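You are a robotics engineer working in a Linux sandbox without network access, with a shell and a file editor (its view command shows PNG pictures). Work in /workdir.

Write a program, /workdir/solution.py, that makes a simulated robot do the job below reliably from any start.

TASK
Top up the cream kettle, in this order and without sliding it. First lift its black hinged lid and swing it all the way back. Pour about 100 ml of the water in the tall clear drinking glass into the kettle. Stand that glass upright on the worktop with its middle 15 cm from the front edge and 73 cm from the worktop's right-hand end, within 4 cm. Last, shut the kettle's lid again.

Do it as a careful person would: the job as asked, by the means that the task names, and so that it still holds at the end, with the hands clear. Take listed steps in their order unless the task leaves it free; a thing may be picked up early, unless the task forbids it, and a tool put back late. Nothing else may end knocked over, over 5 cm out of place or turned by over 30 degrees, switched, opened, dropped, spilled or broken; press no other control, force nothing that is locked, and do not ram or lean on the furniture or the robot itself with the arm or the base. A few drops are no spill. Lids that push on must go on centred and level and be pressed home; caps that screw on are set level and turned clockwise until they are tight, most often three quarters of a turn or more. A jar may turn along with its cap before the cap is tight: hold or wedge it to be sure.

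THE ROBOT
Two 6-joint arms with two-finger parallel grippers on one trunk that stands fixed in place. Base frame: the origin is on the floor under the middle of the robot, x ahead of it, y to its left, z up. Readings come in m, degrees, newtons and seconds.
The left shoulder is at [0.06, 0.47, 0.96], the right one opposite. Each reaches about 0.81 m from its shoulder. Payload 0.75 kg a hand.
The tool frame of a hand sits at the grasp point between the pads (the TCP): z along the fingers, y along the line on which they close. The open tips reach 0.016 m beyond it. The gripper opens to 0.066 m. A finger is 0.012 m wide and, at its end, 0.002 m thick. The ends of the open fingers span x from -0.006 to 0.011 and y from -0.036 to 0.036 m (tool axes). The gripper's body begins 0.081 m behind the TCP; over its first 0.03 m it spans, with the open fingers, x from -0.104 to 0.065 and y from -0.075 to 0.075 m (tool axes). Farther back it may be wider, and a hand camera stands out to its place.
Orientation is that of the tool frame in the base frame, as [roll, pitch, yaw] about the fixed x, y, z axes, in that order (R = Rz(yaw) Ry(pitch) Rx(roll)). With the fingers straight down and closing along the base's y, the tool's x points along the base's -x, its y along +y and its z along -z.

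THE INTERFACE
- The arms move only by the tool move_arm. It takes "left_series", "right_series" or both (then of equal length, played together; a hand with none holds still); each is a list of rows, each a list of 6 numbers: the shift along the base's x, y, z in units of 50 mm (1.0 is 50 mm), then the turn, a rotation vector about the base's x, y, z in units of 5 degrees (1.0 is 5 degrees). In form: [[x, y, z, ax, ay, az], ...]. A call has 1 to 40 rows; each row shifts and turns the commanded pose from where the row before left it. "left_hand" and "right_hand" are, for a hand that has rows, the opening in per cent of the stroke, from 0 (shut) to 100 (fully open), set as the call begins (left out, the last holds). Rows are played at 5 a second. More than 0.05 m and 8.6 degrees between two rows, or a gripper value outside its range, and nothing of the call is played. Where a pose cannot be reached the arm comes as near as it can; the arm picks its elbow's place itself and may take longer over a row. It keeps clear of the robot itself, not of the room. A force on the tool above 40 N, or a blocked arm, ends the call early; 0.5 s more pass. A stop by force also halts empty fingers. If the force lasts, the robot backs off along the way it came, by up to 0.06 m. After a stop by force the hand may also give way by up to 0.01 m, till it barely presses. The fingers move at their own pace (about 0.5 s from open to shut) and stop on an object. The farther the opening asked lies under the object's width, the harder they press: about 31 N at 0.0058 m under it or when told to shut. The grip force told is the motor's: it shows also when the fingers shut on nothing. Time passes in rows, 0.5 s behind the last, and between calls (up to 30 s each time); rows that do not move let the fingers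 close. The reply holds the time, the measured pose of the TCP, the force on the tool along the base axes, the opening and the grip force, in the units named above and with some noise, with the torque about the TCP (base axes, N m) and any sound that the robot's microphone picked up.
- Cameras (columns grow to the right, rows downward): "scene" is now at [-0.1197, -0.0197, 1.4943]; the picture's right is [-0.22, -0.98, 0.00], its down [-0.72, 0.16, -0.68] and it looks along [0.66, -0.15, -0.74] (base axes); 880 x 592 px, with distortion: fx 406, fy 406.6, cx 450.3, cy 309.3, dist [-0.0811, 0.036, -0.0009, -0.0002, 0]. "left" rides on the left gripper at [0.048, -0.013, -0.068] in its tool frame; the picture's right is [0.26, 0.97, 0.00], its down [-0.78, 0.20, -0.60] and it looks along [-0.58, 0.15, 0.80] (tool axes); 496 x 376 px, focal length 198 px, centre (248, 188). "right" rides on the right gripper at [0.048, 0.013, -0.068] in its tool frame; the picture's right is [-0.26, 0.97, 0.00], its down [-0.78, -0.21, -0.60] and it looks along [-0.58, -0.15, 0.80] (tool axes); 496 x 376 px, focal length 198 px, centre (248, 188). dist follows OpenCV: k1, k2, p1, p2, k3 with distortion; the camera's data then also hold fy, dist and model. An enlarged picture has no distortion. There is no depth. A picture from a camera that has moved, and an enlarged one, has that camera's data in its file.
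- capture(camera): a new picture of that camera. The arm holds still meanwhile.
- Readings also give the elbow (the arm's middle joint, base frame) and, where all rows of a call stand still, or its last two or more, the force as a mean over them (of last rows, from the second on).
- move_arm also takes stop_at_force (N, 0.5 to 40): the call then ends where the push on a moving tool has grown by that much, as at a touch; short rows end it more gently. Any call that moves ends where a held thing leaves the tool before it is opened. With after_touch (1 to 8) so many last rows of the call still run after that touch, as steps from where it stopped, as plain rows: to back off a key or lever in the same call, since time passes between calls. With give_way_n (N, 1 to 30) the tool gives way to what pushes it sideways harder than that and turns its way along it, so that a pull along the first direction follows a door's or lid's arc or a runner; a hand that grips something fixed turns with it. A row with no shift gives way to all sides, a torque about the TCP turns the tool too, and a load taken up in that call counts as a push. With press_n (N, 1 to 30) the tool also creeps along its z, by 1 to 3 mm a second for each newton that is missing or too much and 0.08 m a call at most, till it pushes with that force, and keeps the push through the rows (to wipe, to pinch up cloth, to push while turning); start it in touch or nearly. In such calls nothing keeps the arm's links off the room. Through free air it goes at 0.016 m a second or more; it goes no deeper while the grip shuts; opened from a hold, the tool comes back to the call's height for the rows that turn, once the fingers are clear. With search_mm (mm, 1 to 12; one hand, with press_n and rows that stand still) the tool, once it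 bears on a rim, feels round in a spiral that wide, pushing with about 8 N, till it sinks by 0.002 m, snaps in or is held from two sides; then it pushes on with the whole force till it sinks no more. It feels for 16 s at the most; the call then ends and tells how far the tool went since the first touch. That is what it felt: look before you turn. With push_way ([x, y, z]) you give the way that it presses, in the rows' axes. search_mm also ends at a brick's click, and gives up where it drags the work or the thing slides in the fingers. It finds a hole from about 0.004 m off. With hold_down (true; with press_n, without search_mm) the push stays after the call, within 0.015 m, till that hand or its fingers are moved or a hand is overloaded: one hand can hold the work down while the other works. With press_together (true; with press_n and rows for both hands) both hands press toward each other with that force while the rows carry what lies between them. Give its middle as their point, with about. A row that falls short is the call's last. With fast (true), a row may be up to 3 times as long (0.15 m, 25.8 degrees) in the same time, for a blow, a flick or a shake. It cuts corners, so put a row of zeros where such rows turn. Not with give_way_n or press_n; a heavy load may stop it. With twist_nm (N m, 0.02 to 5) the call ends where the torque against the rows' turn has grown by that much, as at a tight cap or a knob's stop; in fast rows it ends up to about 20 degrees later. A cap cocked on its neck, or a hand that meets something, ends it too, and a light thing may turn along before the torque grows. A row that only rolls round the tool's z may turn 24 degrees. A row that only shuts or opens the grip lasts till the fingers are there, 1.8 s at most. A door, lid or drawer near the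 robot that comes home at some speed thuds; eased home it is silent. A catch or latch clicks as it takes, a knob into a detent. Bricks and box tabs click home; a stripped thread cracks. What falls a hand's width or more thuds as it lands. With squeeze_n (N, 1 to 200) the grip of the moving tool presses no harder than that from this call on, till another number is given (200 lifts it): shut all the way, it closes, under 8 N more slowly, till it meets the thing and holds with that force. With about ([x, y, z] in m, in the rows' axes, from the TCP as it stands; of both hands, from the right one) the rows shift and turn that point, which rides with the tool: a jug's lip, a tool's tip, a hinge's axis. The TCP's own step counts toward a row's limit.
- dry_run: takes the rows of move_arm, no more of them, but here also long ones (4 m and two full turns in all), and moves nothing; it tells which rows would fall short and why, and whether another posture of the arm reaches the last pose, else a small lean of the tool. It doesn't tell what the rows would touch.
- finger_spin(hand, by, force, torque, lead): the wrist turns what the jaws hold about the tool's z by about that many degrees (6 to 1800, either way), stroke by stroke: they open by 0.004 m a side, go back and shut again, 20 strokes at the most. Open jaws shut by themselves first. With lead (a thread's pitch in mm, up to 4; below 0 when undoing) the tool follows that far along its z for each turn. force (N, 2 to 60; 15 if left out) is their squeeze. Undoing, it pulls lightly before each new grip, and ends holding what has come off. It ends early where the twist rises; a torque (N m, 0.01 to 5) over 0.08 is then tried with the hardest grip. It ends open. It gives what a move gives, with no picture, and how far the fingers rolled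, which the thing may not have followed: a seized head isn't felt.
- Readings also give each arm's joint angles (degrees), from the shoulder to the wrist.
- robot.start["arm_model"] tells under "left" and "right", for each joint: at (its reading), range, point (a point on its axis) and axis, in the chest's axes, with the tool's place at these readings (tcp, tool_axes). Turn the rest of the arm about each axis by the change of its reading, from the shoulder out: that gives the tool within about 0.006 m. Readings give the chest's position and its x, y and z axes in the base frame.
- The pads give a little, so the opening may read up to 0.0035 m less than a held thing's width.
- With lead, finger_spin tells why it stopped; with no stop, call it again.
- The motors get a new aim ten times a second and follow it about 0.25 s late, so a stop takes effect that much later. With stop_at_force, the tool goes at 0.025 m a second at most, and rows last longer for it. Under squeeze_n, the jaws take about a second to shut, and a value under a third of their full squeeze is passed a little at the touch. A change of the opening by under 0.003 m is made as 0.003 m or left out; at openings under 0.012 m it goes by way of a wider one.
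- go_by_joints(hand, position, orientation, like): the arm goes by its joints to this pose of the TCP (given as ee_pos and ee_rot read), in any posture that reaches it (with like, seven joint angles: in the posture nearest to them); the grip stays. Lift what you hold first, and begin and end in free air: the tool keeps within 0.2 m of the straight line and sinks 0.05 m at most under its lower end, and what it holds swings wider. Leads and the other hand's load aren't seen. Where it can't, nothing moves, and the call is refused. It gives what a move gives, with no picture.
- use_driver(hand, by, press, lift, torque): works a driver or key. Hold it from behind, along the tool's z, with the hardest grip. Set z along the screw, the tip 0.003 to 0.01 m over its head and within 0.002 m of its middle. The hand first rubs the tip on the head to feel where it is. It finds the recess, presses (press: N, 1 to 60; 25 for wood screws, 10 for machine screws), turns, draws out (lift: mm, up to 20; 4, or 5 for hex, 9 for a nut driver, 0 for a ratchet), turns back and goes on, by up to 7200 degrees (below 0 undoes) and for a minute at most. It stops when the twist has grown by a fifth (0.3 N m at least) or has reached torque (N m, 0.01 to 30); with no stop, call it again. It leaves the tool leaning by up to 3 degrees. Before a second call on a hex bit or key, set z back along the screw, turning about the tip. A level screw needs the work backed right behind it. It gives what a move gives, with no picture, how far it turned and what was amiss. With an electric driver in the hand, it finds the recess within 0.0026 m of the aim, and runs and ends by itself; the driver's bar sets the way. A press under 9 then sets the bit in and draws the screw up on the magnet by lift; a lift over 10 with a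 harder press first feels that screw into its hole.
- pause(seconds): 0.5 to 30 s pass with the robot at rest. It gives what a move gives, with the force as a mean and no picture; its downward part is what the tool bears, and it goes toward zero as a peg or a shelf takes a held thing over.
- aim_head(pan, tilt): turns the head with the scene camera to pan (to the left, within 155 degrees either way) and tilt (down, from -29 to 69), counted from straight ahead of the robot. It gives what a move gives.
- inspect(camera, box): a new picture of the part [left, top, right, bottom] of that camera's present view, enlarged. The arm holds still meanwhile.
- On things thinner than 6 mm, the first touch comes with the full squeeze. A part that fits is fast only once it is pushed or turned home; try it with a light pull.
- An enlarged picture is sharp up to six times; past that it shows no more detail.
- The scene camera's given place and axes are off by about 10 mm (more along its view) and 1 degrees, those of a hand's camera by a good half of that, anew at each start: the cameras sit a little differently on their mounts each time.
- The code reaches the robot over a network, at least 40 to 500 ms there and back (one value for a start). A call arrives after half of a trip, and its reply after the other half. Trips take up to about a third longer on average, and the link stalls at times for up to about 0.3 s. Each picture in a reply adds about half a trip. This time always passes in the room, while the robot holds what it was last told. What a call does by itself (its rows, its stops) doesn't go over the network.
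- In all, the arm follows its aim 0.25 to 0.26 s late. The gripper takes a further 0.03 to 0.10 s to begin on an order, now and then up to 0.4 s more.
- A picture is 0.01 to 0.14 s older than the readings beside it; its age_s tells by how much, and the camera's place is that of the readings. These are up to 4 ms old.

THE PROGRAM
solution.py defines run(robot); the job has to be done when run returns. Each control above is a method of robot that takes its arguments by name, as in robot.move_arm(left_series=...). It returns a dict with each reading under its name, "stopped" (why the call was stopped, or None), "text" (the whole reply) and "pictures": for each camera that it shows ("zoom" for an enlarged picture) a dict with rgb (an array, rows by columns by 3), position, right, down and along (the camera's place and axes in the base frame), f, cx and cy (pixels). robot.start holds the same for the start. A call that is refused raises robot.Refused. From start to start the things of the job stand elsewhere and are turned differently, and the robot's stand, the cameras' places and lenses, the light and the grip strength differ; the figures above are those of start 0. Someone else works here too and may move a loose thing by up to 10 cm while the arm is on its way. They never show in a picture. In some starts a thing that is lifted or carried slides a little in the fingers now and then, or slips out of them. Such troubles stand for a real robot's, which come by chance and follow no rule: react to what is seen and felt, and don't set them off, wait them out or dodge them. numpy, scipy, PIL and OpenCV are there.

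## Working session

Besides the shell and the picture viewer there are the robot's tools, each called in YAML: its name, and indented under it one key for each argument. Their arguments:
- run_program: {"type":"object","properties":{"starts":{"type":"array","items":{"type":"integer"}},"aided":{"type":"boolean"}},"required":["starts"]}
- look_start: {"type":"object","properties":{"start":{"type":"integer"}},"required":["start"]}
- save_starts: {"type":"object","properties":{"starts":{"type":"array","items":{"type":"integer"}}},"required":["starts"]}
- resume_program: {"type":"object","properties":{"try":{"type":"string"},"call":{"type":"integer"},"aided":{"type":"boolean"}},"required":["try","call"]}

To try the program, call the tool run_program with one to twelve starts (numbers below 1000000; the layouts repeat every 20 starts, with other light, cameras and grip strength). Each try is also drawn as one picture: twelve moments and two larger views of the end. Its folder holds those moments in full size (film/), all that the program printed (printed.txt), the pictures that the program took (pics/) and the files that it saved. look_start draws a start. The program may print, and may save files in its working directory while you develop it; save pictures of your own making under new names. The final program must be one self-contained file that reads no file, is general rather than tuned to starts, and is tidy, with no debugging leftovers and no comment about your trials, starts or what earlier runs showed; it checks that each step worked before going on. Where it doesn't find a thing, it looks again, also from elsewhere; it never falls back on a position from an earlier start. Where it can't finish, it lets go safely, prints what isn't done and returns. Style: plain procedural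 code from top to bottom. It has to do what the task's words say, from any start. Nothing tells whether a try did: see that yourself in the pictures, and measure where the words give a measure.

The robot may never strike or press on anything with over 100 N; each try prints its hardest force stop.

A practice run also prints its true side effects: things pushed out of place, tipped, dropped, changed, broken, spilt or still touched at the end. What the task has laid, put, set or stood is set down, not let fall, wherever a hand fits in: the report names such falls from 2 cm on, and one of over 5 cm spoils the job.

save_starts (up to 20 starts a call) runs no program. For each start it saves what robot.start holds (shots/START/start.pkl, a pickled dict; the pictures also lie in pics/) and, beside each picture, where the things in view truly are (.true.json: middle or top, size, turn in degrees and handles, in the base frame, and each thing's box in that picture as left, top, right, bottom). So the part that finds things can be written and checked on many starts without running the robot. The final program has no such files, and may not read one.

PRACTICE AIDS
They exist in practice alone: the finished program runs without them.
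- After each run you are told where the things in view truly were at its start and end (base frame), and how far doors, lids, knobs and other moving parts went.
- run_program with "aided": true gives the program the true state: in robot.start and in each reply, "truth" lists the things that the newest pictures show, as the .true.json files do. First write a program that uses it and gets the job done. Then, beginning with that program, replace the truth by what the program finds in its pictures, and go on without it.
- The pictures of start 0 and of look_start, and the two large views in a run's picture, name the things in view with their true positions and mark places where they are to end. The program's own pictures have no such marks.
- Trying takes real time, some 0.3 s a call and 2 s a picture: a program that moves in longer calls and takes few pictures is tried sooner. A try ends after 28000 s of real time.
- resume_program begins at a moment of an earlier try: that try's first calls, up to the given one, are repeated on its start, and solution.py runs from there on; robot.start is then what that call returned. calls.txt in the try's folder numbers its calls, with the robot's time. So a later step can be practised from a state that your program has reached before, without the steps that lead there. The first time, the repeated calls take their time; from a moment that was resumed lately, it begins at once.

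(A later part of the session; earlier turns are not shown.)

```bash
cd /workdir; cat src/a_head.py src/b_plan.py
```

```text
"""Top up the kettle from the tall glass, stand the glass at its place, shut the lid."""
import cv2
import numpy as np
from scipy.optimize import least_squares
from scipy.spatial.transform import Rotation

X, Y, Z = np.eye(3)
HANDS = ("left", "right")
OTHER = {"left": "right", "right": "left"}

# The job
POUR_ML = 100.0
GOAL_FROM_EDGE = 0.15
GOAL_FROM_END = 0.73
WORKTOP_Z = 0.91

# The kettle, in its own frame: origin under its axis, x toward the handle
RIM_Z = 0.196
MOUTH_R = 0.055
HINGE = np.array([0.0625, 0.0, 0.199])
KNOB = np.array([-0.012, 0.0, 0.2195])
LID_OPEN = 82.0

# The glass
GLASS_H = 0.15
GLASS_R = 0.0315
RIM_R = 0.031
BORE_R = 0.0287
FLOOR_H = 0.013
GRIP_HEIGHT = 0.09
GRIP_PITCH = 20.0
LIFT = 0.03
STREAM_THROW = 0.012

# The arms
SHOULDER = {"left": np.array([0.06, 0.47, 0.96]), "right": np.array([0.06, -0.47, 0.96])}
INWARD = {"left": -1, "right": 1}
UPPER_ARM, FOREARM, WRIST_TO_TCP, ARM_BEND = 0.3059, 0.300, 0.1998, 11.25
JOINT_LOW = np.array([-175, -104, 2, -175, -105, -175])
JOINT_HIGH = np.array([175, 70, 178, 175, 126, 175])
JOINT_PLAY = np.array([0.14, 0.8, 0.38, 0.15, 0.2, 0.12])  # degrees by which friction holds a joint back
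SHOULDER_SAG = 4.0  # degrees for each metre that the wrist is held out

# A grip on the glass: the hand, whether its wrist is bent inward (1) or outward (-1), and the
# wrist's posture. The joints' limits allow no change of grip while the glass is held.
GRIPS = [(hand, way, posture) for hand in HANDS for way in (1, -1) for posture in (0, 1)]
RELAY_COST = 6.0


class Trouble(Exception):
    """A step cannot be finished."""


# ---------------------------------------------------------------- geometry

def unit(v):
    v = np.asarray(v, float)
    return v / (np.linalg.norm(v, axis=-1, keepdims=True) + 1e-12)


def rotation(vector):
    """Rotation matrices for rotation vectors in degrees."""
    vector = np.radians(np.asarray(vector, float))
    return Rotation.from_rotvec(vector.reshape(-1, 3)).as_matrix().reshape(vector.shape + (3,))


def turn(axis, degrees):
    return rotation(np.asarray(degrees, float)[..., None] * axis)


def flip(R):
    return np.swapaxes(R, -1, -2)


def turn_between(A, B):
    """The rotation vectors, in degrees, that take the axes A to the axes B."""
    D = B @ flip(A)
    return np.degrees(Rotation.from_matrix(D.reshape(-1, 3, 3)).as_rotvec()).reshape(D.shape[:-1])


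def swing_between(a, b):
    """The shortest rotation vector, in degrees, that takes the direction a to the direction b."""
    return unit(np.cross(a, b)) * np.degrees(np.arccos(np.clip(a @ b, -1, 1)))


def apply(R, v):
    return (R @ np.asarray(v, float)[..., None])[..., 0]


def grid(*axes):
    return np.stack(np.meshgrid(*axes, indexing="ij"), -1).reshape(-1, len(axes))


def bearing(v):
    return np.degrees(np.arctan2(v[..., 1], v[..., 0]))


def tool_axes(azimuth, pitch):
    """Fingers pointing to the azimuth and down by the pitch, with the hand camera on top."""
    return turn(Z, azimuth) @ turn(Y, 90 + np.asarray(pitch)) @ turn(Z, 180)


# ---------------------------------------------------------------- arm model

def arm_pose(hand, q):
    side = INWARD[hand]
    swing = turn(Z, side * q[0])
    fore = swing @ turn(Y, q[1] + q[2])
    R = fore @ turn(Z, side * q[3]) @ turn(Y, q[4]) @ turn(Z, side * q[5])
    elbow = SHOULDER[hand] + swing @ turn(Y, q[1] + ARM_BEND) @ Z * UPPER_ARM
    return elbow + fore[:, 2] * FOREARM + R[:, 2] * WRIST_TO_TCP, R


def arm_joints(hand, p, R):
    """Joint angles for both wrist postures, the elbow, the wrist and the reach to spare."""
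    side = INWARD[hand]
    wrist = p - R[..., 2] * WRIST_TO_TCP
    w = wrist - SHOULDER[hand]
    spare = UPPER_ARM + FOREARM - np.linalg.norm(w, axis=-1)
    d = UPPER_ARM + FOREARM - np.clip(spare, 1e-4, 0.55)
    swing = bearing(w)
    lean = np.degrees(np.arctan2(np.hypot(w[..., 0], w[..., 1]), w[..., 2])
                      - np.arccos((UPPER_ARM ** 2 + d ** 2 - FOREARM ** 2) / (2 * UPPER_ARM * d)))
    fold = np.degrees(np.arccos((d ** 2 - UPPER_ARM ** 2 - FOREARM ** 2) / (2 * UPPER_ARM * FOREARM)))
    upper = turn(Z, swing) @ turn(Y, lean)
    W = flip(upper @ turn(Y, fold)) @ R
    bend = np.degrees(np.arccos(np.clip(W[..., 2, 2], -1, 1)))
    q = [np.stack([side * swing, lean - ARM_BEND, fold + ARM_BEND, side * bearing(s * W[..., 2]), s * bend,
                   side * bearing(s * W[..., 2, :] * [-1, 1, 1])], -1) for s in (1, -1)]
    return np.array(q), SHOULDER[hand] + upper[..., 2] * UPPER_ARM, wrist, spare


def ease(hand, p, R):
    """For paths p[..., step, 3] and both wrist postures: the least margin, in degrees or
    millimetres, to a joint's limit, to the straight wrist and to the reach at which the joints'
    friction begins to read as a hard push."""
    q, _, _, spare = arm_joints(hand, p, R)
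    q = np.degrees(np.unwrap(np.radians(q), axis=-2))
    to_limit = np.minimum(q - JOINT_LOW, JOINT_HIGH - q).min(-1)
    return np.minimum(np.minimum(to_limit, 1.5 * (np.abs(q[..., 4]) - 10)), 800 * (spare - 0.02)).min(-1)


def hand_balls(opening):
    """Balls (x, y, z, radius) in the tool frame that fill the gripper."""
    finger = [(-.001, .001, .013, .003), (.007, .001, .013, .003), (-.003, .003, 0, .004), (.009, .003, 0, .004),
              (-.006, .005, -.015, .005), (.012, .005, -.015, .005), (-.011, .008, -.03, .007),
              (.017, .008, -.03, .007), (-.016, .012, -.05, .011), (.024, .012, -.05, .011),
              (-.012, .012, -.07, .013), (.02, .012, -.07, .013)]
    balls = [(x, s * (opening / 2 + y), z, r) for s in (1, -1) for x, y, z, r in finger]
    balls += [(x, y, -.096, .019) for x in (-.018, .018) for y in (-.06, -.03, 0, .03, .06)]
    balls += [(-.087, 0, -.116, .031), (-.05, 0, -.125, .022), (.052, 0, -.072, .022),
              (0, 0, -.145, .04), (0, 0, -.2, .045)]
    return np.array(balls)


def loaded_balls(hold):
    """The same for a gripper with the glass in it; hold is the glass's pose in the tool frame."""
    glass = [(0, 0, z, GLASS_R) for z in (0.035, 0.06, 0.09, 0.115)]
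    glass += [(*(turn(Z, a) @ X * 0.026)[:2], z, 0.007) for a in range(0, 360, 45) for z in (0.006, 0.144)]
    glass = np.array(glass)
    glass[:, :3] = hold[0] + glass[:, :3] @ hold[1].T
    return np.vstack([hand_balls(2 * GLASS_R), glass])


def arm_balls(hand, p, R, balls):
    """Middles and radii of the balls that fill the hand and the forearm at these poses."""
    _, elbow, wrist, _ = arm_joints(hand, p, R)
    part = np.array([[0.2], [0.4], [0.6], [0.8]])
    fore = wrist[..., None, :] * (1 - part) + elbow[..., None, :] * part
    middles = np.concatenate([p[..., None, :] + balls[:, :3] @ flip(R), fore], -2)
    return middles.astype(np.float32), np.r_[balls[:, 3], [0.04] * 4]


# ---------------------------------------------------------------- room model

def to_corner(a, b):
    return np.hypot(np.maximum(a, 0), np.maximum(b, 0)) + np.minimum(np.maximum(a, b), 0)


def to_segment(P, a, b):
    d = np.subtract(b, a)
    t = np.clip((P - a) @ d / (d @ d), 0, 1)
    return np.linalg.norm(P - a - t[..., None] * d, axis=-1)


def to_body(P):
    """Distance from points in the kettle's frame to its body, spout, handle and switch."""
    d = to_corner(np.hypot(P[..., 0], P[..., 1]) - (0.082 - 0.112 * P[..., 2]), P[..., 2] - RIM_Z)
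    for a, b, r in (([-.05, 0, .18], [-.074, 0, .188], .011), ([.06, 0, .177], [.113, 0, .179], .012),
                    ([.123, 0, .168], [.127, 0, .05], .013), ([.04, -.07, .022], [.055, -.1, .022], .018)):
        d = np.minimum(d, to_segment(P, a, b) - r)
    return d


def to_lid(P, angle, with_knob=True):
    cos, sin = np.cos(np.radians(angle)), np.sin(np.radians(angle))
    x, y, z = P[..., 0] - HINGE[0], P[..., 1], P[..., 2] - HINGE[2]
    u, v = x * cos - z * sin + HINGE[0], x * sin + z * cos
    out = np.hypot(u, y)
    dome = 0.009 - 0.006 * np.minimum(out / 0.059, 1) ** 2
    d = to_corner(np.maximum(out - 0.059, -0.038 - u), np.maximum(-0.003 - v, v - dome))
    if with_knob:
        d = np.minimum(d, np.sqrt((u - KNOB[0]) ** 2 + y ** 2 + (v - 0.02) ** 2) - 0.012)
    return d


def to_room(room, P):
    """Distance to the standing glass, the worktop, the crockery at its back and the wall cabinet."""
    back, up = P[..., 0] - room["edge"], P[..., 2] - WORKTOP_Z
    d = np.minimum(to_corner(0.33 - back, up - 0.11), to_corner(0.45 - back, up - 0.3))
    d = np.minimum(d, np.minimum(up + 0.012, to_corner(0.34 - back, 0.48 - up)))
    if room["glass"] is not None:
        off = P - room["glass"]
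        d = np.minimum(d, to_corner(np.hypot(off[..., 0], off[..., 1]) - GLASS_R, off[..., 2] - GLASS_H))
    return d


def in_kettle(room, P):
    return (P - room["kettle"]) @ turn(Z, room["yaw"])


def gaps(room, hand, p, R, balls, others=()):
    """The arm's least distance to everything known, in millimetres, at each pose."""
    P, r = arm_balls(hand, p, R, balls)
    K = in_kettle(room, P)
    d = np.minimum(np.minimum(to_body(K), to_lid(K, room["lid"])), to_room(room, P))
    for middle, radius in others:
        d = np.minimum(d, np.linalg.norm(P - middle, axis=-1) - radius)
    return 1000 * (d - r).min(-1)


# ---------------------------------------------------------------- planning

def best_of(ease_of, gap_of, bonus, need_gap, enough_ease=20):
    """Picks among candidate paths. ease_of is [posture, candidate]; gap_of(indices) gives the
    candidates' least gaps. Returns the score, the candidate and the wrist posture, or None."""
    margin = ease_of.max(0)
    hope = np.where(margin > 2, np.minimum(margin, enough_ease) + bonus, -np.inf)
    order = np.argsort(-hope)[:np.isfinite(hope).sum()]
    best = None
    for part in np.array_split(order, len(order) // 60 + 1):
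        if not len(part) or (best and best[0] >= hope[part[0]]):
            break
        gap = gap_of(part)
        score = np.where(gap > 0, hope[part] - 30 * np.maximum(1 - gap / need_gap, 0), -np.inf)
        if np.isfinite(score.max()) and (not best or score.max() > best[0]):
            i = part[score.argmax()]
            best = (score.max(), i, ease_of[:, i].argmax())
    return best


def only(ease_of, posture):
    """Rules out the other wrist posture, unless posture is None."""
    if posture is not None:
        ease_of[1 - posture] = -np.inf
    return ease_of


def knob_path(room, options, angles):
    """Tool poses that ride on the knob. An option gives the fingers' azimuth and pitch with the
    lid shut, and how far toward their tips the knob lies."""
    K = turn(Z, room["yaw"])
    R = turn(K[:, 1], angles) @ tool_axes(options[..., 0], options[..., 1])[..., None, :, :]
    knob = room["kettle"] + (HINGE + turn(Y, angles) @ (KNOB - HINGE)) @ K.T
    return knob - R[..., 2] * options[..., 2, None, None], R


def aloof(p, R):
    """The same poses drawn back and up, from where the hand camera sees the kettle."""
    return p - R[..., 2] * 0.04 + Z * 0.025, R


def plan_opening(room, hand):
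    """How this hand can take the knob and swing the lid: (score, option, posture) or None."""
    options = grid(bearing(room["kettle"] - SHOULDER[hand]) + np.arange(-70, 71, 4.),
                   (10, 13, 16, 20, 24, 30, 36), (0.002, 0.008))
    angles = np.linspace(0, LID_OPEN, 8)
    p, R = knob_path(room, options, angles)
    above = aloof(p, R)[0]

    def gap_of(i):
        P, r = arm_balls(hand, p[i], R[i], hand_balls(0.021))
        K = in_kettle(room, P)
        d = np.minimum(to_body(K) - 0.004, to_lid(K, angles[:, None], False))
        return np.minimum(1000 * (np.minimum(d, to_room(room, P) - 0.02) - r).min((1, 2)),
                          gaps(room, hand, above[i], R[i], hand_balls(0.066)).min(1) - 14)

    best = best_of(ease(hand, np.concatenate([above[:, ::-1], p], 1), np.concatenate([R[:, ::-1], R], 1)), gap_of,
                   -0.3 * np.abs(options[:, 1] - 22) - 600 * options[:, 2], 4, 26)
    return best and (best[0], options[best[1]], best[2])


def sweep_path(room, options):
    """Tool poses that take the fingertips from behind the raised lid to above the kettle's middle.
    An option gives the fingers' azimuth and pitch, and how far to the side they pass."""
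    way = grid(np.linspace(0.125, 0.015, 4), [0], [0.275]) + options[..., 2, None, None] * Y
    p = room["kettle"] + way @ turn(Z, room["yaw"]).T
    return p, np.broadcast_to(tool_axes(options[..., 0], options[..., 1])[..., None, :, :], p.shape + (3,))


def plan_shutting(room, hand):
    """How this hand can tip the lid shut: (score, option, posture) or None."""
    options = grid(bearing(room["kettle"] - SHOULDER[hand]) + np.arange(-70, 71, 5.), np.arange(-14, 57, 7.),
                   np.linspace(-0.036, 0.036, 5))
    p, R = sweep_path(room, options)
    best = best_of(ease(hand, p, R), lambda i: np.minimum(gaps(room, hand, p[i, 0], R[i, 0], hand_balls(0)),
                                                          gaps({**room, "lid": 0}, hand, p[i], R[i], hand_balls(0)).min(1)),
                   -0.05 * np.abs(options[:, 1] - 25) - 100 * np.abs(options[:, 2]), 28)
    return best and (best[0], options[best[1]], best[2])


def choose_hand(room, plan):
    """The hand for which this planner finds the better way, its option and its wrist's posture."""
    found = [(*best, hand) for hand in HANDS for best in [plan(room, hand)] if best]
    if not found:
        raise Trouble("neither hand can reach the lid")
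    _, option, posture, hand = max(found, key=lambda way: way[0])
    return hand, option, posture


def side_hold():
    """Pose of the glass in the tool frame when it is gripped from the side."""
    R = tool_axes(0, GRIP_PITCH)
    return -R.T @ Z * GRIP_HEIGHT, R.T


def carrying(hold, foot, axes):
    """The tool pose that puts the held glass's foot and axes here."""
    R = axes @ hold[1].T
    return foot - R @ hold[0], R


def pour_path(room, hold, option, tilts):
    """Tool poses that bring the lip over the kettle while tilting the glass. An option gives the
    fingers' azimuth, the side to which the foot swings, the tilt axis's skew, the lip's place over
    the mouth, and its shift from there when upright; both toward the foot, toward the arm and up."""
    option, tilts = np.asarray(option)[..., None, :], np.asarray(tilts)
    azimuth, side = option[..., 0], np.sign(option[..., 1])
    axis = turn(Z, azimuth + option[..., 2])[..., 0]
    foot_way = side[..., None] * np.cross(Z, axis)
    tip = turn(axis, side * tilts)
    shift = option[..., 3:6] + option[..., 6:9] * np.clip(1 - tilts[:, None] / 58, 0, 1) ** [2, 2, 1]
    lip = (room["kettle"] + Z * (RIM_Z + shift[..., 2:]) + foot_way * (STREAM_THROW + shift[..., :1])
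           - axis * shift[..., 1:2])
    return carrying(hold, lip - apply(tip, Z * GLASS_H - foot_way * GLASS_R), tip @ turn(Z, azimuth))


def plan_pour(room, grip, hold):
    """How the glass can be poured from with this grip: the score and the option for pour_path."""
    hand, way, posture = grip
    low, high = np.array([[-10, -1, -25, -0.02, -0.02, 0.04, 0, 0, 0], [70, 1, 25, 0.02, 0.02, 0.085, 0.14, 0.08, 0.14]])
    dice, found = np.random.default_rng(0), (-np.inf, None, None)
    for stride in (1, 1, 0.2, 0.15, 0.1, 0.07):
        if stride == 1 or found[1] is None:
            drawn = dice.uniform(low, high, (1500, 9))
        else:
            drawn = np.clip(found[2] + stride * (high - low) * dice.normal(size=(500, 9)), low, high)
        options = np.c_[bearing(room["kettle"] - SHOULDER[hand]) + way * INWARD[hand] * drawn[:, 0], drawn[:, 1:]]
        p, R = pour_path(room, hold, options, [0, 10, 20, 30, 40, 50, 60, 72, 84])
        roll = arm_joints(hand, p[:, 0], R[:, 0])[0][posture, :, 3]
        margin = np.where(roll * way * (1 - 2 * posture) > 10, only(ease(hand, p, R), posture), -np.inf)
        bonus = (9 + 3 * way - 0.1 * np.abs(drawn[:, 2]) - (np.hypot(drawn[:, 3], drawn[:, 4]) / 0.012) ** 2
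                 - 200 * drawn[:, 5] - 5 * drawn[:, 6:].sum(1))
        best = best_of(np.where(np.minimum(margin, 20) + bonus > found[0], margin, -np.inf),
                       lambda i: gaps({**room, "glass": None}, hand, p[i], R[i], loaded_balls(hold)).min(1), bonus, 24)
        if best and best[0] > found[0]:
            found = best[0], options[best[1]], drawn[best[1]]
    return found[:2]


def side_path(foot, azimuth):
    """Poses from which the hand looks at an upright glass, far and near, the grip and the lift."""
    R = tool_axes(azimuth, GRIP_PITCH)[..., None, :, :]
    back, up = np.array([[0.08, 0.045, 0, 0], [0.065, 0.003, 0, LIFT]])[..., None]
    p = foot[..., None, :] + Z * (GRIP_HEIGHT + up) - turn(Z, azimuth)[..., None, :, 0] * back
    return p, np.broadcast_to(R, p.shape + (3,))


def side_access(room, hand, way, feet):
    """How easily the hand takes or leaves the glass at these places, and from which azimuths;
    both as [posture, place]."""
    offsets = np.arange(10, 81, 7.)
    azimuths = bearing(feet - SHOULDER[hand])[:, None] + way * INWARD[hand] * offsets
    p, R = side_path(feet[:, None], azimuths)
    margin = ease(hand, p, R)
    gap, easy = np.zeros(azimuths.shape), margin.max(0) > 2
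    gap[easy] = gaps({**room, "glass": None}, hand, p[easy], R[easy], hand_balls(0.066)).min(1)
    score = np.minimum(margin, 20) - 30 * np.maximum(1 - gap / 30, 0) - 0.03 * np.abs(offsets - 35) - (way < 0)
    score = np.where((margin > 2) & (gap > 0), score, -np.inf)
    return score.max(-1), azimuths[np.arange(len(feet)), score.argmax(-1)]


def goal_of(room):
    return np.array([room["edge"] + GOAL_FROM_EDGE, room["end"] + GOAL_FROM_END, WORKTOP_Z])


def free_places(room):
    """Where the glass may stand for a while, in sight and apart from its goal, and how good each is."""
    feet = grid(room["edge"] + np.arange(0.055, 0.24, 0.02), room["end"] + np.arange(0.15, 0.9, 0.02), [WORKTOP_Z])
    K = in_kettle(room, feet[:, None] + Z * np.array([[0.02], [0.08], [0.15]]))
    to_kettle = np.minimum(to_body(K), to_lid(K, room["lid"])).min(1) - GLASS_R
    in_sight = sight_is_free(K[:, 0], in_kettle(room, room["eye"]), lambda Q: to_body(Q) - GLASS_R)
    worth = 20 - 400 * np.maximum(0.05 - to_kettle, 0) - 200 * np.maximum(room["edge"] + 0.08 - feet[:, 0], 0)
    keep = in_sight & (to_kettle > 0.025) & (np.linalg.norm(feet - goal_of(room), axis=1) > 0.07)
    return feet[keep], worth[keep]


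def plan_carry(room, to_pour, grip=None):
    """The next leg of the glass's way, either to a hand that can pour or to the goal. The way may
    lead over free places, where one grip leaves the glass and another takes it.
    Returns the grip and where that leaves the glass; None stands for pouring."""
    free, worth = free_places(room)
    feet, worth = np.vstack([free, goal_of(room), room["stood"]]), np.r_[worth, -np.inf, -np.inf]
    access = np.concatenate([side_access(room, hand, way, feet)[0] for hand, way, _ in GRIPS[::2]])
    access[:, :-2] = np.minimum(access[:, :-2], worth[:-2] + 0.1 * access[:, :-2])
    pouring = np.array([plan_pour(room, g, side_hold())[0] if to_pour else -np.inf for g in GRIPS])
    standing = np.full(len(feet), -np.inf)
    standing[-2] = -np.inf if to_pour else np.inf
    for _ in range(3):
        leaving = np.minimum(access, standing) - 3 * np.linalg.norm(feet - room["stood"], axis=1)
        holding = np.maximum(pouring, leaving.max(1))
        standing[:-2] = np.minimum(access, holding[:, None]).max(0)[:-2] - RELAY_COST
    taking = np.minimum(access[:, -1], holding) if grip is None else np.where([g == grip for g in GRIPS], holding, -np.inf)
    k = taking.argmax()
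    if not np.isfinite(taking[k]):
        raise Trouble("no hand can bring the glass where it has to go")
    dbg('carry plan', GRIPS[k], taking[k], 'pour', pouring[k], feet[leaving[k].argmax()], access[k, -1], access[k, leaving[k].argmax()])
    return GRIPS[k], None if pouring[k] >= holding[k] else feet[leaving[k].argmax()]


def plan_route(room, hand, posture, start, end, balls, others=()):
    """A smooth path between two poses that is easy for the arm and clear of the room.
    Its turns stray from the shortest only about the vertical, so a glass stays upright."""
    dice = np.random.default_rng(0)
    size = np.repeat([0, 0.15, 0.4, 0.7, 1.0], [1, 60, 150, 200, 200])[:, None, None]
    bends = (dice.normal(size=(len(size), 2, 4)) + [-0.3, 0, 0.6, 0]) * [0.1, 0.07, 0.1, 25] * size

    def paths(i, steps):
        t = np.linspace(0, 1, steps)[:, None]
        stray = np.hstack([t * (1 - t) ** 2, t ** 2 * (1 - t)]) * 6 @ bends[i]
        return (start[0] + t * (end[0] - start[0]) + stray[..., :3],
                turn(Z, stray[..., 3]) @ rotation(t * turn_between(start[1], end[1])) @ start[1])

    p, R = paths(slice(None), 25)
    length = np.linalg.norm(np.diff(p, axis=1), axis=-1).sum(1)
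    wanted = np.full(p.shape[:2], 40.0)
    for pose in (start, end):
        there = gaps(room, hand, *pose, balls, others)
        wanted = np.minimum(wanted, there + 250 * np.linalg.norm(p - pose[0], axis=-1))
    best = best_of(only(ease(hand, p[:, 1:], R[:, 1:]), posture),
                   lambda i: (gaps(room, hand, p[i], R[i], balls, others) - wanted[i]).min(1) + 25,
                   -15 * length - 0.02 * np.abs(bends[:, :, 3]).sum(1), 25)
    return best and paths(best[1], 60)


def folded(q):
    """The joints with the arm folded up out of the way and the wrist left as it is."""
    return np.r_[5, -40, 110, q[3:]]


def held_at_tilt(degrees):
    """Millilitres that stay in the glass at this tilt."""
    across = np.linspace(-1, 1, 201) * BORE_R
    depth = np.clip(GLASS_H - FLOOR_H - (BORE_R - across) * np.tan(np.radians(degrees))[..., None], 0, None)
    return 1e6 * (depth * 2 * np.sqrt(BORE_R ** 2 - across ** 2)).sum(-1) * BORE_R / 100


def tilt_that_leaves(millilitres):
    tilts = np.linspace(88, 0, 177)
    return np.interp(millilitres, held_at_tilt(tilts), tilts)


def volume_at(depth):
    """Millilitres in the upright glass when the water lies this far below the rim."""
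    return 1e6 * np.pi * BORE_R ** 2 * (GLASS_H - FLOOR_H - depth)


def depth_of(millilitres):
    return GLASS_H - FLOOR_H - millilitres / (1e6 * np.pi * BORE_R ** 2)
```

```bash
cd /workdir; cat src/e_move.py src/z_dbg.py
```

```text
# ---------------------------------------------------------------- moving and looking

def call(bot, name, **arguments):
    """Calls the robot, and keeps its readings and what it heard."""
    reply = getattr(bot["robot"], name)(**arguments)
    bot["now"] = {**bot["now"], **reply}
    bot["heard"] += [line for line in reply["text"].splitlines() if "heard" in line]
    return reply


def pose(bot, hand):
    return (np.array(bot["now"][hand + "_ee_pos"]),
            Rotation.from_euler("xyz", bot["now"][hand + "_ee_rot"], degrees=True).as_matrix())


def joints(bot, hand):
    return np.delete(bot["now"][hand + "_joint angles"], 2)


def posture_of(bot, hand):
    return int(joints(bot, hand)[4] < 0)


def width(bot, hand):
    return bot["now"][hand + "_gripper_width"]


def against_friction(bot, hand, p, R):
    """The path with each joint sent ahead by its play wherever it turns back, and by its sag."""
    q, _, wrist, _ = arm_joints(hand, p, R)
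    q, held_out = q[posture_of(bot, hand)], np.linalg.norm((wrist - SHOULDER[hand])[:, :2], axis=1)
    p, R, first = p.copy(), R.copy(), bot["play"][hand]
    for k in range(1, len(p)):
        bot["play"][hand] = np.clip(bot["play"][hand] + np.clip((q[k] - q[k - 1]) / 0.03, -1, 1), -1, 1)
        lead = JOINT_PLAY * (bot["play"][hand] - first)
        lead[1] -= SHOULDER_SAG * (held_out[k] - held_out[0])
        plain, ahead = arm_pose(hand, q[k]), arm_pose(hand, q[k] + lead)
        p[k], R[k] = p[k] + ahead[0] - plain[0], ahead[1] @ plain[1].T @ R[k]
    return p, R


def play(bot, hand, p, R, speed, rate, **options):
    """Takes the tool from where it is through the poses, easing in and out. speed and rate are the
    metres and degrees that a row may have. Returns why it was stopped, or None."""
    here, axes = pose(bot, hand)
    p, R = np.vstack([here, p]), np.concatenate([axes[None], np.reshape(R, (-1, 3, 3))])
    shifts, turns = np.diff(p, axis=0), turn_between(R[:-1], R[1:])
    effort = np.maximum(np.linalg.norm(shifts, axis=1) / speed, np.linalg.norm(turns, axis=1) / rate) + 1e-6
    count = int(effort.sum()) + 3
    pace = np.minimum(np.minimum(np.arange(count) + 1, count - np.arange(count)), 3)
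    pace = np.r_[0, pace, [0] * min(count // 5, 3)]
    at = np.interp(np.cumsum(pace) / pace.sum() * effort.sum(), np.cumsum(np.r_[0, effort]), np.arange(len(p)))
    k = np.minimum(at.astype(int), len(shifts) - 1)
    part = (at - k)[:, None]
    P, Q = against_friction(bot, hand, p[k] + part * shifts[k], rotation(part * turns[k]) @ R[k])
    rows = np.hstack([np.diff(P, axis=0) / 0.05, turn_between(Q[:-1], Q[1:]) / 5])
    for first in range(0, len(rows), 40):
        stopped = call(bot, "move_arm", **{hand + "_series": rows[first:first + 40].tolist()}, **options)["stopped"]
        if stopped:
            bot["play"][hand] = np.array([0, 1, 1, 0, 0, 0.0])
            return stopped
    dbg_move(bot, hand, here, axes, p[-1], R[-1])


def follow(bot, hand, p, R, speed=0.03, rate=6.0):
    """The same for a move that has to reach its end."""
    stopped = play(bot, hand, p, R, speed, rate)
    if stopped:
        raise Trouble(f"the {hand} arm was stopped: {stopped}")
    if np.linalg.norm(pose(bot, hand)[0] - np.reshape(p, (-1, 3))[-1]) > 0.035:
        raise Trouble(f"the {hand} arm did not get where it was sent")


def settle(bot, hand, p, R, within=(3, 3, 3), tries=4, speed=0.012):
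    """Goes to the pose, to within so many millimetres along each of the tool's axes."""
    for _ in range(tries):
        here, axes = pose(bot, hand)
        if (1000 * np.abs((p - here) @ R) < within).all() and np.linalg.norm(turn_between(axes, R)) < 1.5:
            break
        follow(bot, hand, p, R, speed, 4.0)


def set_grip(bot, hand, opening, squeeze=200):
    call(bot, "move_arm", **{hand + "_series": [[0.0] * 6] * 4, hand + "_hand": opening}, squeeze_n=squeeze)


def balls_of(bot, hand):
    """The arm as it stands, as a list of middles and radii."""
    return list(zip(*arm_balls(hand, *pose(bot, hand), hand_balls(width(bot, hand)))))


def go_by_joints(bot, hand, q):
    p, R = arm_pose(hand, q)
    bot["play"][hand] = np.clip(bot["play"][hand] + q - joints(bot, hand), -1, 1)
    call(bot, "go_by_joints", hand=hand, position=p.tolist(), like=np.insert(q, 2, 0).tolist(),
         orientation=Rotation.from_matrix(R).as_euler("xyz", degrees=True).tolist())


def travel(bot, room, hand, end, posture):
    """Moves an empty hand through free air to the pose. If its wrist has to be set another way for
    that, this is done first with the arm folded; where there is no direct way, by a straight wrist."""
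    wanted = folded(arm_joints(hand, *end)[0][posture])
    if np.abs(wanted - joints(bot, hand))[3:].max() > 60 or wanted[4] * joints(bot, hand)[4] < 0:
        fold(bot, room, hand)
        try:
            go_by_joints(bot, hand, wanted)
        except bot["robot"].Refused:
            dbg('REFUSED', joints(bot, hand), wanted)
            for q in (folded(joints(bot, hand)), wanted):
                go_by_joints(bot, hand, np.r_[q[:4], 8 * np.sign(q[4]), q[5]])
            go_by_joints(bot, hand, wanted)
    fly(bot, room, hand, end)


def fly(bot, room, hand, end, hold=None):
    balls = hand_balls(width(bot, hand)) if hold is None else loaded_balls(hold)
    route = plan_route(room, hand, posture_of(bot, hand), pose(bot, hand), end, balls, balls_of(bot, OTHER[hand]))
    if route is None:
        raise Trouble(f"the {hand} arm has no clear way")
    follow(bot, hand, route[0][1:], route[1][1:], 0.03 if hold is None else 0.022)


def is_folded(bot, hand):
    return np.abs(folded(joints(bot, hand)) - joints(bot, hand)).max() < 25


def fold(bot, room, hand):
    """Takes an empty hand up and back, clear of the work and of the head camera's view."""
    if not is_folded(bot, hand):
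        fly(bot, room, hand, arm_pose(hand, folded(joints(bot, hand))))


def head_picture(bot):
    bot["view"] = remounted(call(bot, "capture", camera="scene")["pictures"]["scene"], bot["head"])
    return bot["view"]


def aim_head(bot, pan, tilt):
    call(bot, "aim_head", pan=float(pan), tilt=float(tilt))
    return head_picture(bot)


def head_zoom(bot, place, reach):
    """An enlarged picture of all within the reach of this place."""
    for _ in range(2):
        view = bot["view"]
        middle, half = project(view, place), reach * pixels_per_metre(view, place[None])
        size = np.array(view["rgb"].shape[1::-1])
        if (middle > half).all() and (middle < size - half).all():
            break
        way = unit(place - view["position"])
        aim_head(bot, bearing(way), np.clip(-np.degrees(np.arcsin(way[2])), -25, 65))
    box = np.r_[np.maximum(middle - half, 0), np.minimum(middle + half, size)]
    return remounted(call(bot, "inspect", camera="scene", box=[int(v) for v in box])["pictures"]["zoom"], bot["head"])


def hand_picture(bot, hand):
    return from_hand(hand, call(bot, "capture", camera=hand)["pictures"][hand], bot["mount"][hand])


def offset_of(bot, hand, seen, expected):
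    """How far the tool's read place lies from its true one, and the turn from its true axes to its
    read ones, given where its camera sees a thing whose true placing is the expected one."""
    turned = axes_of(seen) @ axes_of(expected).T
    here = pose(bot, hand)[0]
    return here - expected[:3] - turned.T @ (here - seen[:3]), turned


_n=[0]; _calls=[0]; _log=[]
_call=call
def call(bot,name,**a):
    _calls[0]+=1; r=_call(bot,name,**a)
    if r.get('stopped'): dbg('STOPPED',name,r['stopped'])
    return r
def dbg(*a,pic=None):
    np.set_printoptions(suppress=True,precision=4,linewidth=200)
    t=' '.join((str(round(float(v),3)) if isinstance(v,(float,np.floating)) else str(v)) for v in a).replace('np.float64','').replace('array','')
    if pic:
        _n[0]+=1; cam,shape,x=pic; im=np.clip(255*(cam['rgb']/255)**0.75,0,255).astype(np.uint8)
        if shape:
            P,uv,n,shows,line=outline(cam,shape,x)
            for u in uv[shows]:
                if np.all(np.abs(u)<5000): cv2.circle(im,tuple(int(v) for v in np.round(u*16)),int(im.shape[1]/32),(0,255,0),-1,cv2.LINE_AA,4)
        cv2.imwrite(f'd{_n[0]:02d}_{a[0].replace(" ","_")}.jpg',im[...,::-1]); t=f'd{_n[0]:02d} '+t
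        import pickle; pickle.dump(({k:(np.uint8(v) if k=='rgb' else v) for k,v in cam.items() if k!='shades'},x,_calls[0]),open(f'd{_n[0]:02d}.pkl','wb'))
    with open('log.txt','a') as f: f.write(f'[{_calls[0]}] {t}\n')
def dbg_move(bot,hand,p0,R0,p,R):
    k=posture_of(bot,hand); q0,q1,q=(arm_joints(hand,*x)[0][k] for x in ((p0,R0),(p,R),pose(bot,hand)))
    with open('moves.txt','a') as f: f.write(f"[{_calls[0]}] {hand} d {np.linalg.norm(p-p0)*1000:.0f} err {((pose(bot,hand)[0]-p)*1000).round(1)} q {q.round()[:3]} dq {(q1-q0).round(1)} qerr {(q-q1).round(2)} F {np.linalg.norm(bot['now'][hand+'_ft_force']):.0f} spare {arm_joints(hand,p,R)[3]*1000:.0f}\n")
```

```bash
cd /workdir; cat src/f_job.py
```

```text
# ---------------------------------------------------------------- the steps of the job

HEAD_POSES = ((-10, 38), (-25, 45), (10, 45), (-15, 28))


def calibrate_hand(bot, hand):
    """Finds how the hand camera is mounted, turning the hand till its fingers show against a light ground."""
    mounts = [hand_mount(hand, bot["robot"].start["pictures"][hand])]
    while mounts[-1][2] < 0.85 and len(mounts) < 4:
        here, R = pose(bot, hand)
        follow(bot, hand, here + Z * 0.01, turn(Z, 25 * INWARD[hand]) @ R)
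        mounts.append(hand_mount(hand, call(bot, "capture", camera=hand)["pictures"][hand]))
    dbg('mount', hand, [((m[0] - nominal_mount(hand)[0]).round(4), round(float(m[2]), 2)) for m in mounts])
    return max(mounts, key=lambda mount: mount[2])


def survey(bot):
    """Calibrates the head camera and finds the worktop's corner."""
    cams = [aim_head(bot, *aim) for aim in ((15, 56), (-25, 56), HEAD_POSES[0])]
    bot["head"] = head_mount_error(cams)
    bot["view"] = remounted(cams[2], bot["head"])
    corner = worktop_corner(remounted(cams[1], bot["head"]))
    for aim in HEAD_POSES:
        corner = corner or worktop_corner(aim_head(bot, aim[0] - 10, aim[1] + 15))
    if not corner:
        raise Trouble("the worktop's corner was not found")
    dbg('corner', corner, 'head', bot['head'])
    return {"edge": corner[0], "end": corner[1], "eye": bot["view"]["position"], "lid": 0.0, "glass": None}


def views(bot):
    """A new picture, and then more from other head poses for as long as they are asked for."""
    yield head_picture(bot)
    for aim in HEAD_POSES[::-1]:
        yield aim_head(bot, *aim)


def find_kettle(bot, room):
    for view in views(bot):
        for top in likely_places(view, room, jug_shape, RIM_Z, 0.005, 2):
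            zoom = head_zoom(bot, top - Z * 0.05, 0.18)
            fits = [kettle_in_zoom(zoom, top, lid) for lid in (0, LID_OPEN)]
            x, shown = max(fits, key=lambda f: f[1])
            dbg('kettle', x, [f[1] for f in fits], pic=(zoom, kettle_shape, x))
            if shown > 0.5:
                room.update(kettle=np.r_[x[:2], WORKTOP_Z], yaw=x[3], lid=min(round(x[6]), LID_OPEN))
                return
    raise Trouble("the kettle was not found")


def find_glass(bot, room):
    for view in views(bot):
        for rim in likely_places(view, room, rim_shape, GLASS_H, 0.002, 3):
            zoom = head_zoom(bot, rim - Z * 0.06, 0.1)
            x, rim_shown = rim_in_zoom(zoom, np.r_[rim, 0, 0, 0, 0], 0.006, 0.5)
            x, water_shown = water_in_zoom(zoom, x, 0.5, (0.02, GLASS_H - FLOOR_H))
            dbg('glass', x, rim_shown, water_shown, volume_at(x[6]), pic=(zoom, glass_shape, x))
            if rim_shown > 0.5 and water_shown > 0.4:
                foot = np.r_[x[:2], WORKTOP_Z]
                room.update(glass=foot, stood=foot, depth=x[6])
                return
    raise Trouble("the glass was not found")


def kettle_placing(room):
    return np.r_[room["kettle"] + Z * RIM_Z, room["yaw"], 0, 0, room["lid"]]


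def check_kettle(bot, room, hand):
    """Makes sure that the kettle still stands where it was, with its lid up."""
    expected = kettle_placing(room)
    zoom = without_arms(head_zoom(bot, expected[:3] - Z * 0.05, 0.18), balls_of(bot, hand))
    x, borne_out = fit(zoom, kettle_shape, expected, expected, [0.005] * 3 + [3, 0.4, 0.4, 3], (0.006, 0.003, 0.002))
    dbg('kettle check', x - expected, share(borne_out), share(borne_out[-42:]), pic=({**zoom, 'rgb': zoom['rgb'] * np.where(zoom['mask'][..., None], [1, .5, .5], 1)}, kettle_shape, x))
    if share(borne_out) < 0.4 or np.linalg.norm((x - expected)[:2]) > 0.008:
        raise Trouble("the kettle is not as it was")


def rehearse_swing(bot, room, hand, option, posture):
    """Takes the open hand backward along the lid's swing, clear of the kettle, and looks at the
    kettle on the way. Returns the hand's offset as a polynomial of the lid's angle, its last offset,
    and the turn of its axes."""
    angles, expected = np.linspace(LID_OPEN, 0, 25), kettle_placing(room)
    p, R = aloof(*knob_path(room, option, angles))
    travel(bot, room, hand, (p[0], R[0]), posture)
    looks = []
    for k in range(0, len(angles), 4):
        if looks:
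            follow(bot, hand, p[k - 3:k + 1] + off, turned @ R[k - 3:k + 1], 0.012, 4.0)
        cam = hand_picture(bot, hand)
        seen, shown = kettle_from_hand(cam, expected)
        off, turned = offset_of(bot, hand, seen, expected)
        dbg('knob look', hand, angles[k], shown, off, turn_between(np.eye(3), turned), joints(bot, hand), pic=(cam, kettle_shape, seen))
        if shown < 0.45:
            raise Trouble("the kettle is not where it was")
        looks.append(off)
    return np.polyfit(angles[::4], looks, 2), off, turned


def open_lid(bot, room, V):
    """Lifts the lid by its knob and swings it back, in short steps that each make up for the last."""
    hand, option, posture = choose_hand(room, plan_opening)
    drift, off, turned = rehearse_swing(bot, room, hand, option, posture)
    angles = np.r_[0, 2, 4.5, 8, np.linspace(13, V['end'], 12)]
    p, R = knob_path(room, option, angles)
    p, R = p + off + angles[:, None] ** [2, 1] @ drift[:2], turned @ R
    settle(bot, hand, p[0], R[0], (1.5, 0.8, 2))
    set_grip(bot, hand, 0, V['squeeze'])
    dbg('knob grip', width(bot, hand), (pose(bot, hand)[0] - p[0]) @ R[0] * 1000, option)
    if not 0.017 < width(bot, hand) < 0.03:
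        raise Trouble("the lid's knob was missed")
    p = p + R @ ((pose(bot, hand)[0] - p[0]) @ R[0])
    K = turn(Z, room['yaw']); errs = []
    for k in range(1, len(p)):
        follow(bot, hand, p[k], R[k], 0.005, 3.0)
        errs.append((pose(bot, hand)[0] - p[k]) @ K @ turn(Y, angles[k]) * 1000)
    e = np.array(errs).round().astype(int)
    dbg('swung', width(bot, hand), 'in', e[:, 0], 'side', e[:, 1], 'on', e[:, 2], pic=(call(bot, "capture", camera=hand)["pictures"][hand], None, None))
    set_grip(bot, hand, 100)
    room["lid"] = LID_OPEN
    here, R = pose(bot, hand)
    follow(bot, hand, here - R[:, 2] * 0.06 + R[:, 0] * 0.025, R)
    fold(bot, room, hand)


def shut_lid(bot, room):
    """Tips the lid forward with the fingertips, which cannot drag the kettle, till it sinks shut."""
    hand, option, posture = choose_hand(room, plan_shutting)
    p, R = sweep_path(room, option)
    set_grip(bot, hand, 0)
    travel(bot, room, hand, (p[0], R[0]), posture)
    check_kettle(bot, room, hand)
    follow(bot, hand, p, R, 0.007)
    room["lid"] = 0
    dbg('shut', hand, option, bot['heard']); bot['heard'] = []
    fold(bot, room, hand)
    set_grip(bot, hand, 100)


def azimuth_at(room, grip, foot):
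    score, azimuth = (part[grip[2], 0] for part in side_access(room, *grip[:2], foot[None]))
    if not np.isfinite(score):
        raise Trouble("the glass's place is out of reach")
    return azimuth


def take_glass(bot, room, grip):
    """Lines the open fingers up with the standing glass, grips it and lifts it."""
    hand, foot = grip[0], room["glass"]
    azimuth = azimuth_at(room, grip, foot)
    p, R = side_path(foot, azimuth)
    travel(bot, room, hand, (p[0], R[0]), grip[2])
    expected = np.r_[foot + Z * GLASS_H, 0, 0, 0, room["depth"]]
    seen = expected
    for k, span, lean, least in ((1, 0.027, 4, 0.9), (1, 0.009, 1, 0.45), (2, 0.009, 1, 0.45)):
        cam = hand_picture(bot, hand)
        seen, rim_shown, water_shown = glass_from_hand(cam, np.r_[seen[:6], expected[6]], span, lean)
        off, turned = offset_of(bot, hand, seen, expected)
        dbg('glass look', hand, rim_shown, water_shown, off, turn_between(np.eye(3), turned), seen[6], pic=(cam, glass_shape, seen))
        if rim_shown + water_shown < least:
            raise Trouble("the glass is not where it was")
        settle(bot, hand, p[k] + off, turned @ R[k], (3, 1, 3), 4 if k == 1 else 2)
    dbg('at glass', (pose(bot, hand)[0] - p[2] - off) @ R[2], bot['now'][hand + '_ft_force'])
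    set_grip(bot, hand, 0)
    dbg('glass grip', width(bot, hand), bot['now'][hand + '_grasp_force'])
    if not holds_glass(bot, hand):
        raise Trouble("the glass was missed")
    here, R = pose(bot, hand)
    bot.update(grip=grip, hold=(R.T @ (foot - here), R.T @ turn(Z, azimuth)))
    room["glass"] = None
    follow(bot, hand, here + Z * LIFT, R, 0.008)
    look_at_held_glass(bot)


def holds_glass(bot, hand):
    return 0.05 < width(bot, hand) < 0.0645


def look_at_held_glass(bot):
    """Measures how the upright glass lies in the hand. Returns the picture and the placing, or None."""
    hand, (foot, axes) = bot["grip"][0], bot["hold"]
    if not holds_glass(bot, hand):
        raise Trouble("the glass slipped out")
    p, R = pose(bot, hand)
    zoom = without_arms(head_zoom(bot, p + R @ (foot + axes[:, 2] * 0.09), 0.105), balls_of(bot, hand))
    p, R = pose(bot, hand)
    rim, axes = p + R @ (foot + axes[:, 2] * GLASS_H), R @ axes
    x, shown = rim_in_zoom(zoom, np.r_[rim, 0, swing_between(Z, axes[:, 2])[:2], 0], 0.025, 2)
    axis = axes_of(x)[:, 2]
    dbg('held', hand, (x[:3] - rim) * 1000, swing_between(axes[:, 2], axis), shown, width(bot, hand), pic=(zoom, rim_shape, x))
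    if shown < 0.5:
        return None
    bot["hold"] = R.T @ (x[:3] - axis * GLASS_H - p), R.T @ rotation(swing_between(axes[:, 2], axis)) @ axes
    return zoom, x


def hover(bot, room, foot):
    """Brings the glass to just above this place, and returns its axes there."""
    hand = bot["grip"][0]
    axes = turn(Z, azimuth_at(room, bot["grip"], foot))
    fly(bot, room, hand, carrying(bot["hold"], foot + Z * LIFT, axes), bot["hold"])
    look_at_held_glass(bot)
    settle(bot, hand, *carrying(bot["hold"], foot + Z * 0.015, axes), tries=2)
    return axes


def put_glass(bot, room, foot):
    """Stands the glass on the worktop, lets go and takes the hand away."""
    hand = bot["grip"][0]
    axes = hover(bot, room, foot)
    look_at_held_glass(bot)
    follow(bot, hand, *carrying(bot["hold"], foot + Z * 0.003, axes), 0.004)
    dbg('near', pose(bot, hand)[0] - carrying(bot["hold"], foot, axes)[0], bot['now'][hand + '_ft_force'])
    play(bot, hand, *carrying(bot["hold"], foot - Z * 0.01, axes), 0.003, 2.0, stop_at_force=7)
    dbg('down', pose(bot, hand)[0] - carrying(bot["hold"], foot, axes)[0], bot['now'][hand + '_ft_force'])
    room["glass"] = foot
    let_go(bot, room, hand)
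    fold(bot, room, hand)


def let_go(bot, room, hand):
    """Opens the hand and draws it straight back."""
    set_grip(bot, hand, 100)
    bot["grip"] = None
    here, R = pose(bot, hand)
    follow(bot, hand, here - turn(Z, bearing(R[:, 2]))[:, 0] * 0.06 + Z * 0.01, R, 0.01)


def poured(room):
    return room["full"] - volume_at(room["depth"])


def tilt_of_glass(bot):
    return np.degrees(np.arccos((pose(bot, bot["grip"][0])[1] @ bot["hold"][1])[2, 2]))


def tip_glass(bot, room, option, tilt):
    """Tilts the glass over the kettle as far as this, lets the water run, and rights it again.
    Returns the tilt that was reached."""
    hand, hold = bot["grip"][0], bot["hold"]
    brim = min(tilt_that_leaves(volume_at(room["depth"])), tilt) - 6
    try:
        follow(bot, hand, *pour_path(room, hold, option, np.linspace(0, brim, 20)), 0.02, 5.0)
        p, R = pour_path(room, hold, option, np.linspace(brim, tilt, 8))
        follow(bot, hand, p, R, 0.004, 1.0)
        dbg('pouring', tilt, pic=(head_zoom(bot, room['kettle'] + Z * .2, .18), None, None))
        call(bot, "pause", seconds=2.0)
        dbg('tilt', tilt, 'reached', tilt_of_glass(bot), pose(bot, hand)[0] - p[-1], bot['heard'])
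        return tilt_of_glass(bot)
    finally:
        follow(bot, hand, *pour_path(room, hold, option, np.linspace(tilt_of_glass(bot), 0, 24)[1:]), 0.02, 5.0)


def pour(bot, room):
    """Pours what is missing, going by the tilt, and then reads the water level above the worktop."""
    hand = bot["grip"][0]
    score, option = plan_pour(room, bot["grip"], bot["hold"])
    if option is None:
        raise Trouble("the kettle cannot be reached with the glass")
    dbg('pour plan', score, option)
    fly(bot, room, hand, [part[0] for part in pour_path(room, bot["hold"], option, [0])], bot["hold"])
    check_kettle(bot, room, hand)
    look_at_held_glass(bot)
    reached = tip_glass(bot, room, option, tilt_that_leaves(room["full"] - POUR_ML + 3) + room["lag"])
    likely = depth_of(held_at_tilt(reached - room["lag"]))
    room["depth"] = max(room["depth"], likely)
    hover(bot, room, room["stood"])
    look = look_at_held_glass(bot)
    if look:
        zoom, x = look
        x, shown = water_in_zoom(zoom, x, 1, (likely - 0.015, min(likely + 0.012, GLASS_H - FLOOR_H)))
        dbg('level', shown, 'likely', volume_at(likely), 'seen', volume_at(x[6]), pic=({**zoom, 'rgb': zoom['rgb'] * np.where(zoom['mask'][..., None], [1, .5, .5], 1)}, glass_shape, x))
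        if shown > 0.4:
            room["depth"] = x[6]
            room["lag"] = reached - tilt_that_leaves(volume_at(x[6]))
    dbg('poured', poured(room), 'lag', room['lag'])


def next_step(bot, room):
    """Looks round and does what is due. Returns True once nothing is left to do."""
    find_kettle(bot, room)
    find_glass(bot, room)
    room.setdefault("full", volume_at(room["depth"]))
    to_pour = poured(room) < POUR_ML - 20
    dbg('STEP poured', poured(room), 'lid', room['lid'], 'to goal', room['glass'] - goal_of(room))
    if to_pour and not room["lid"]:
        open_lid(bot, room)
    elif to_pour and room["lid"] < LID_OPEN - 12:
        shut_lid(bot, room)
    elif to_pour or np.linalg.norm(room["glass"] - goal_of(room)) > 0.02:
        grip, foot = plan_carry(room, to_pour)
        take_glass(bot, room, grip)
        if foot is None:
            for _ in range(3):
                if poured(room) < POUR_ML - 12:
                    pour(bot, room)
            _, foot = plan_carry(room, False, grip)
        put_glass(bot, room, foot)
    elif room["lid"]:
        shut_lid(bot, room)
    else:
        return True


def recover(bot, room):
    """Stands a held glass back where it was taken, and takes both hands clear."""
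    if bot["grip"] and holds_glass(bot, bot["grip"][0]):
        put_glass(bot, room, room["stood"])
    for hand in HANDS:
        if not is_folded(bot, hand):
            let_go(bot, room, hand)
            dbg('recover', pic=(head_picture(bot), None, None))
            here, R = pose(bot, hand)
            follow(bot, hand, here + Z * np.clip(WORKTOP_Z + 0.26 - here[2], 0.01, 0.16), R, 0.02)
            fold(bot, room, hand)


def run(robot):
    bot = {"robot": robot, "now": robot.start, "heard": [], "head": np.zeros(6), "grip": None,
           "play": {hand: np.zeros(6) for hand in HANDS}}
    room = survey(bot)
    bot["mount"] = {hand: calibrate_hand(bot, hand) for hand in HANDS}
    room.update(lag=0.0)
    troubles = 0
    for _ in range(14):
        try:
            if next_step(bot, room):
                print("done")
                return
        except Trouble as trouble:
            dbg('TROUBLE', trouble, pic=(head_picture(bot), None, None))
            print(trouble)
            troubles += 1
            if troubles > 3: return
            try:
                recover(bot, room)
            except Trouble as trouble:
                dbg('TROUBLE IN RECOVERY', trouble); return
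```

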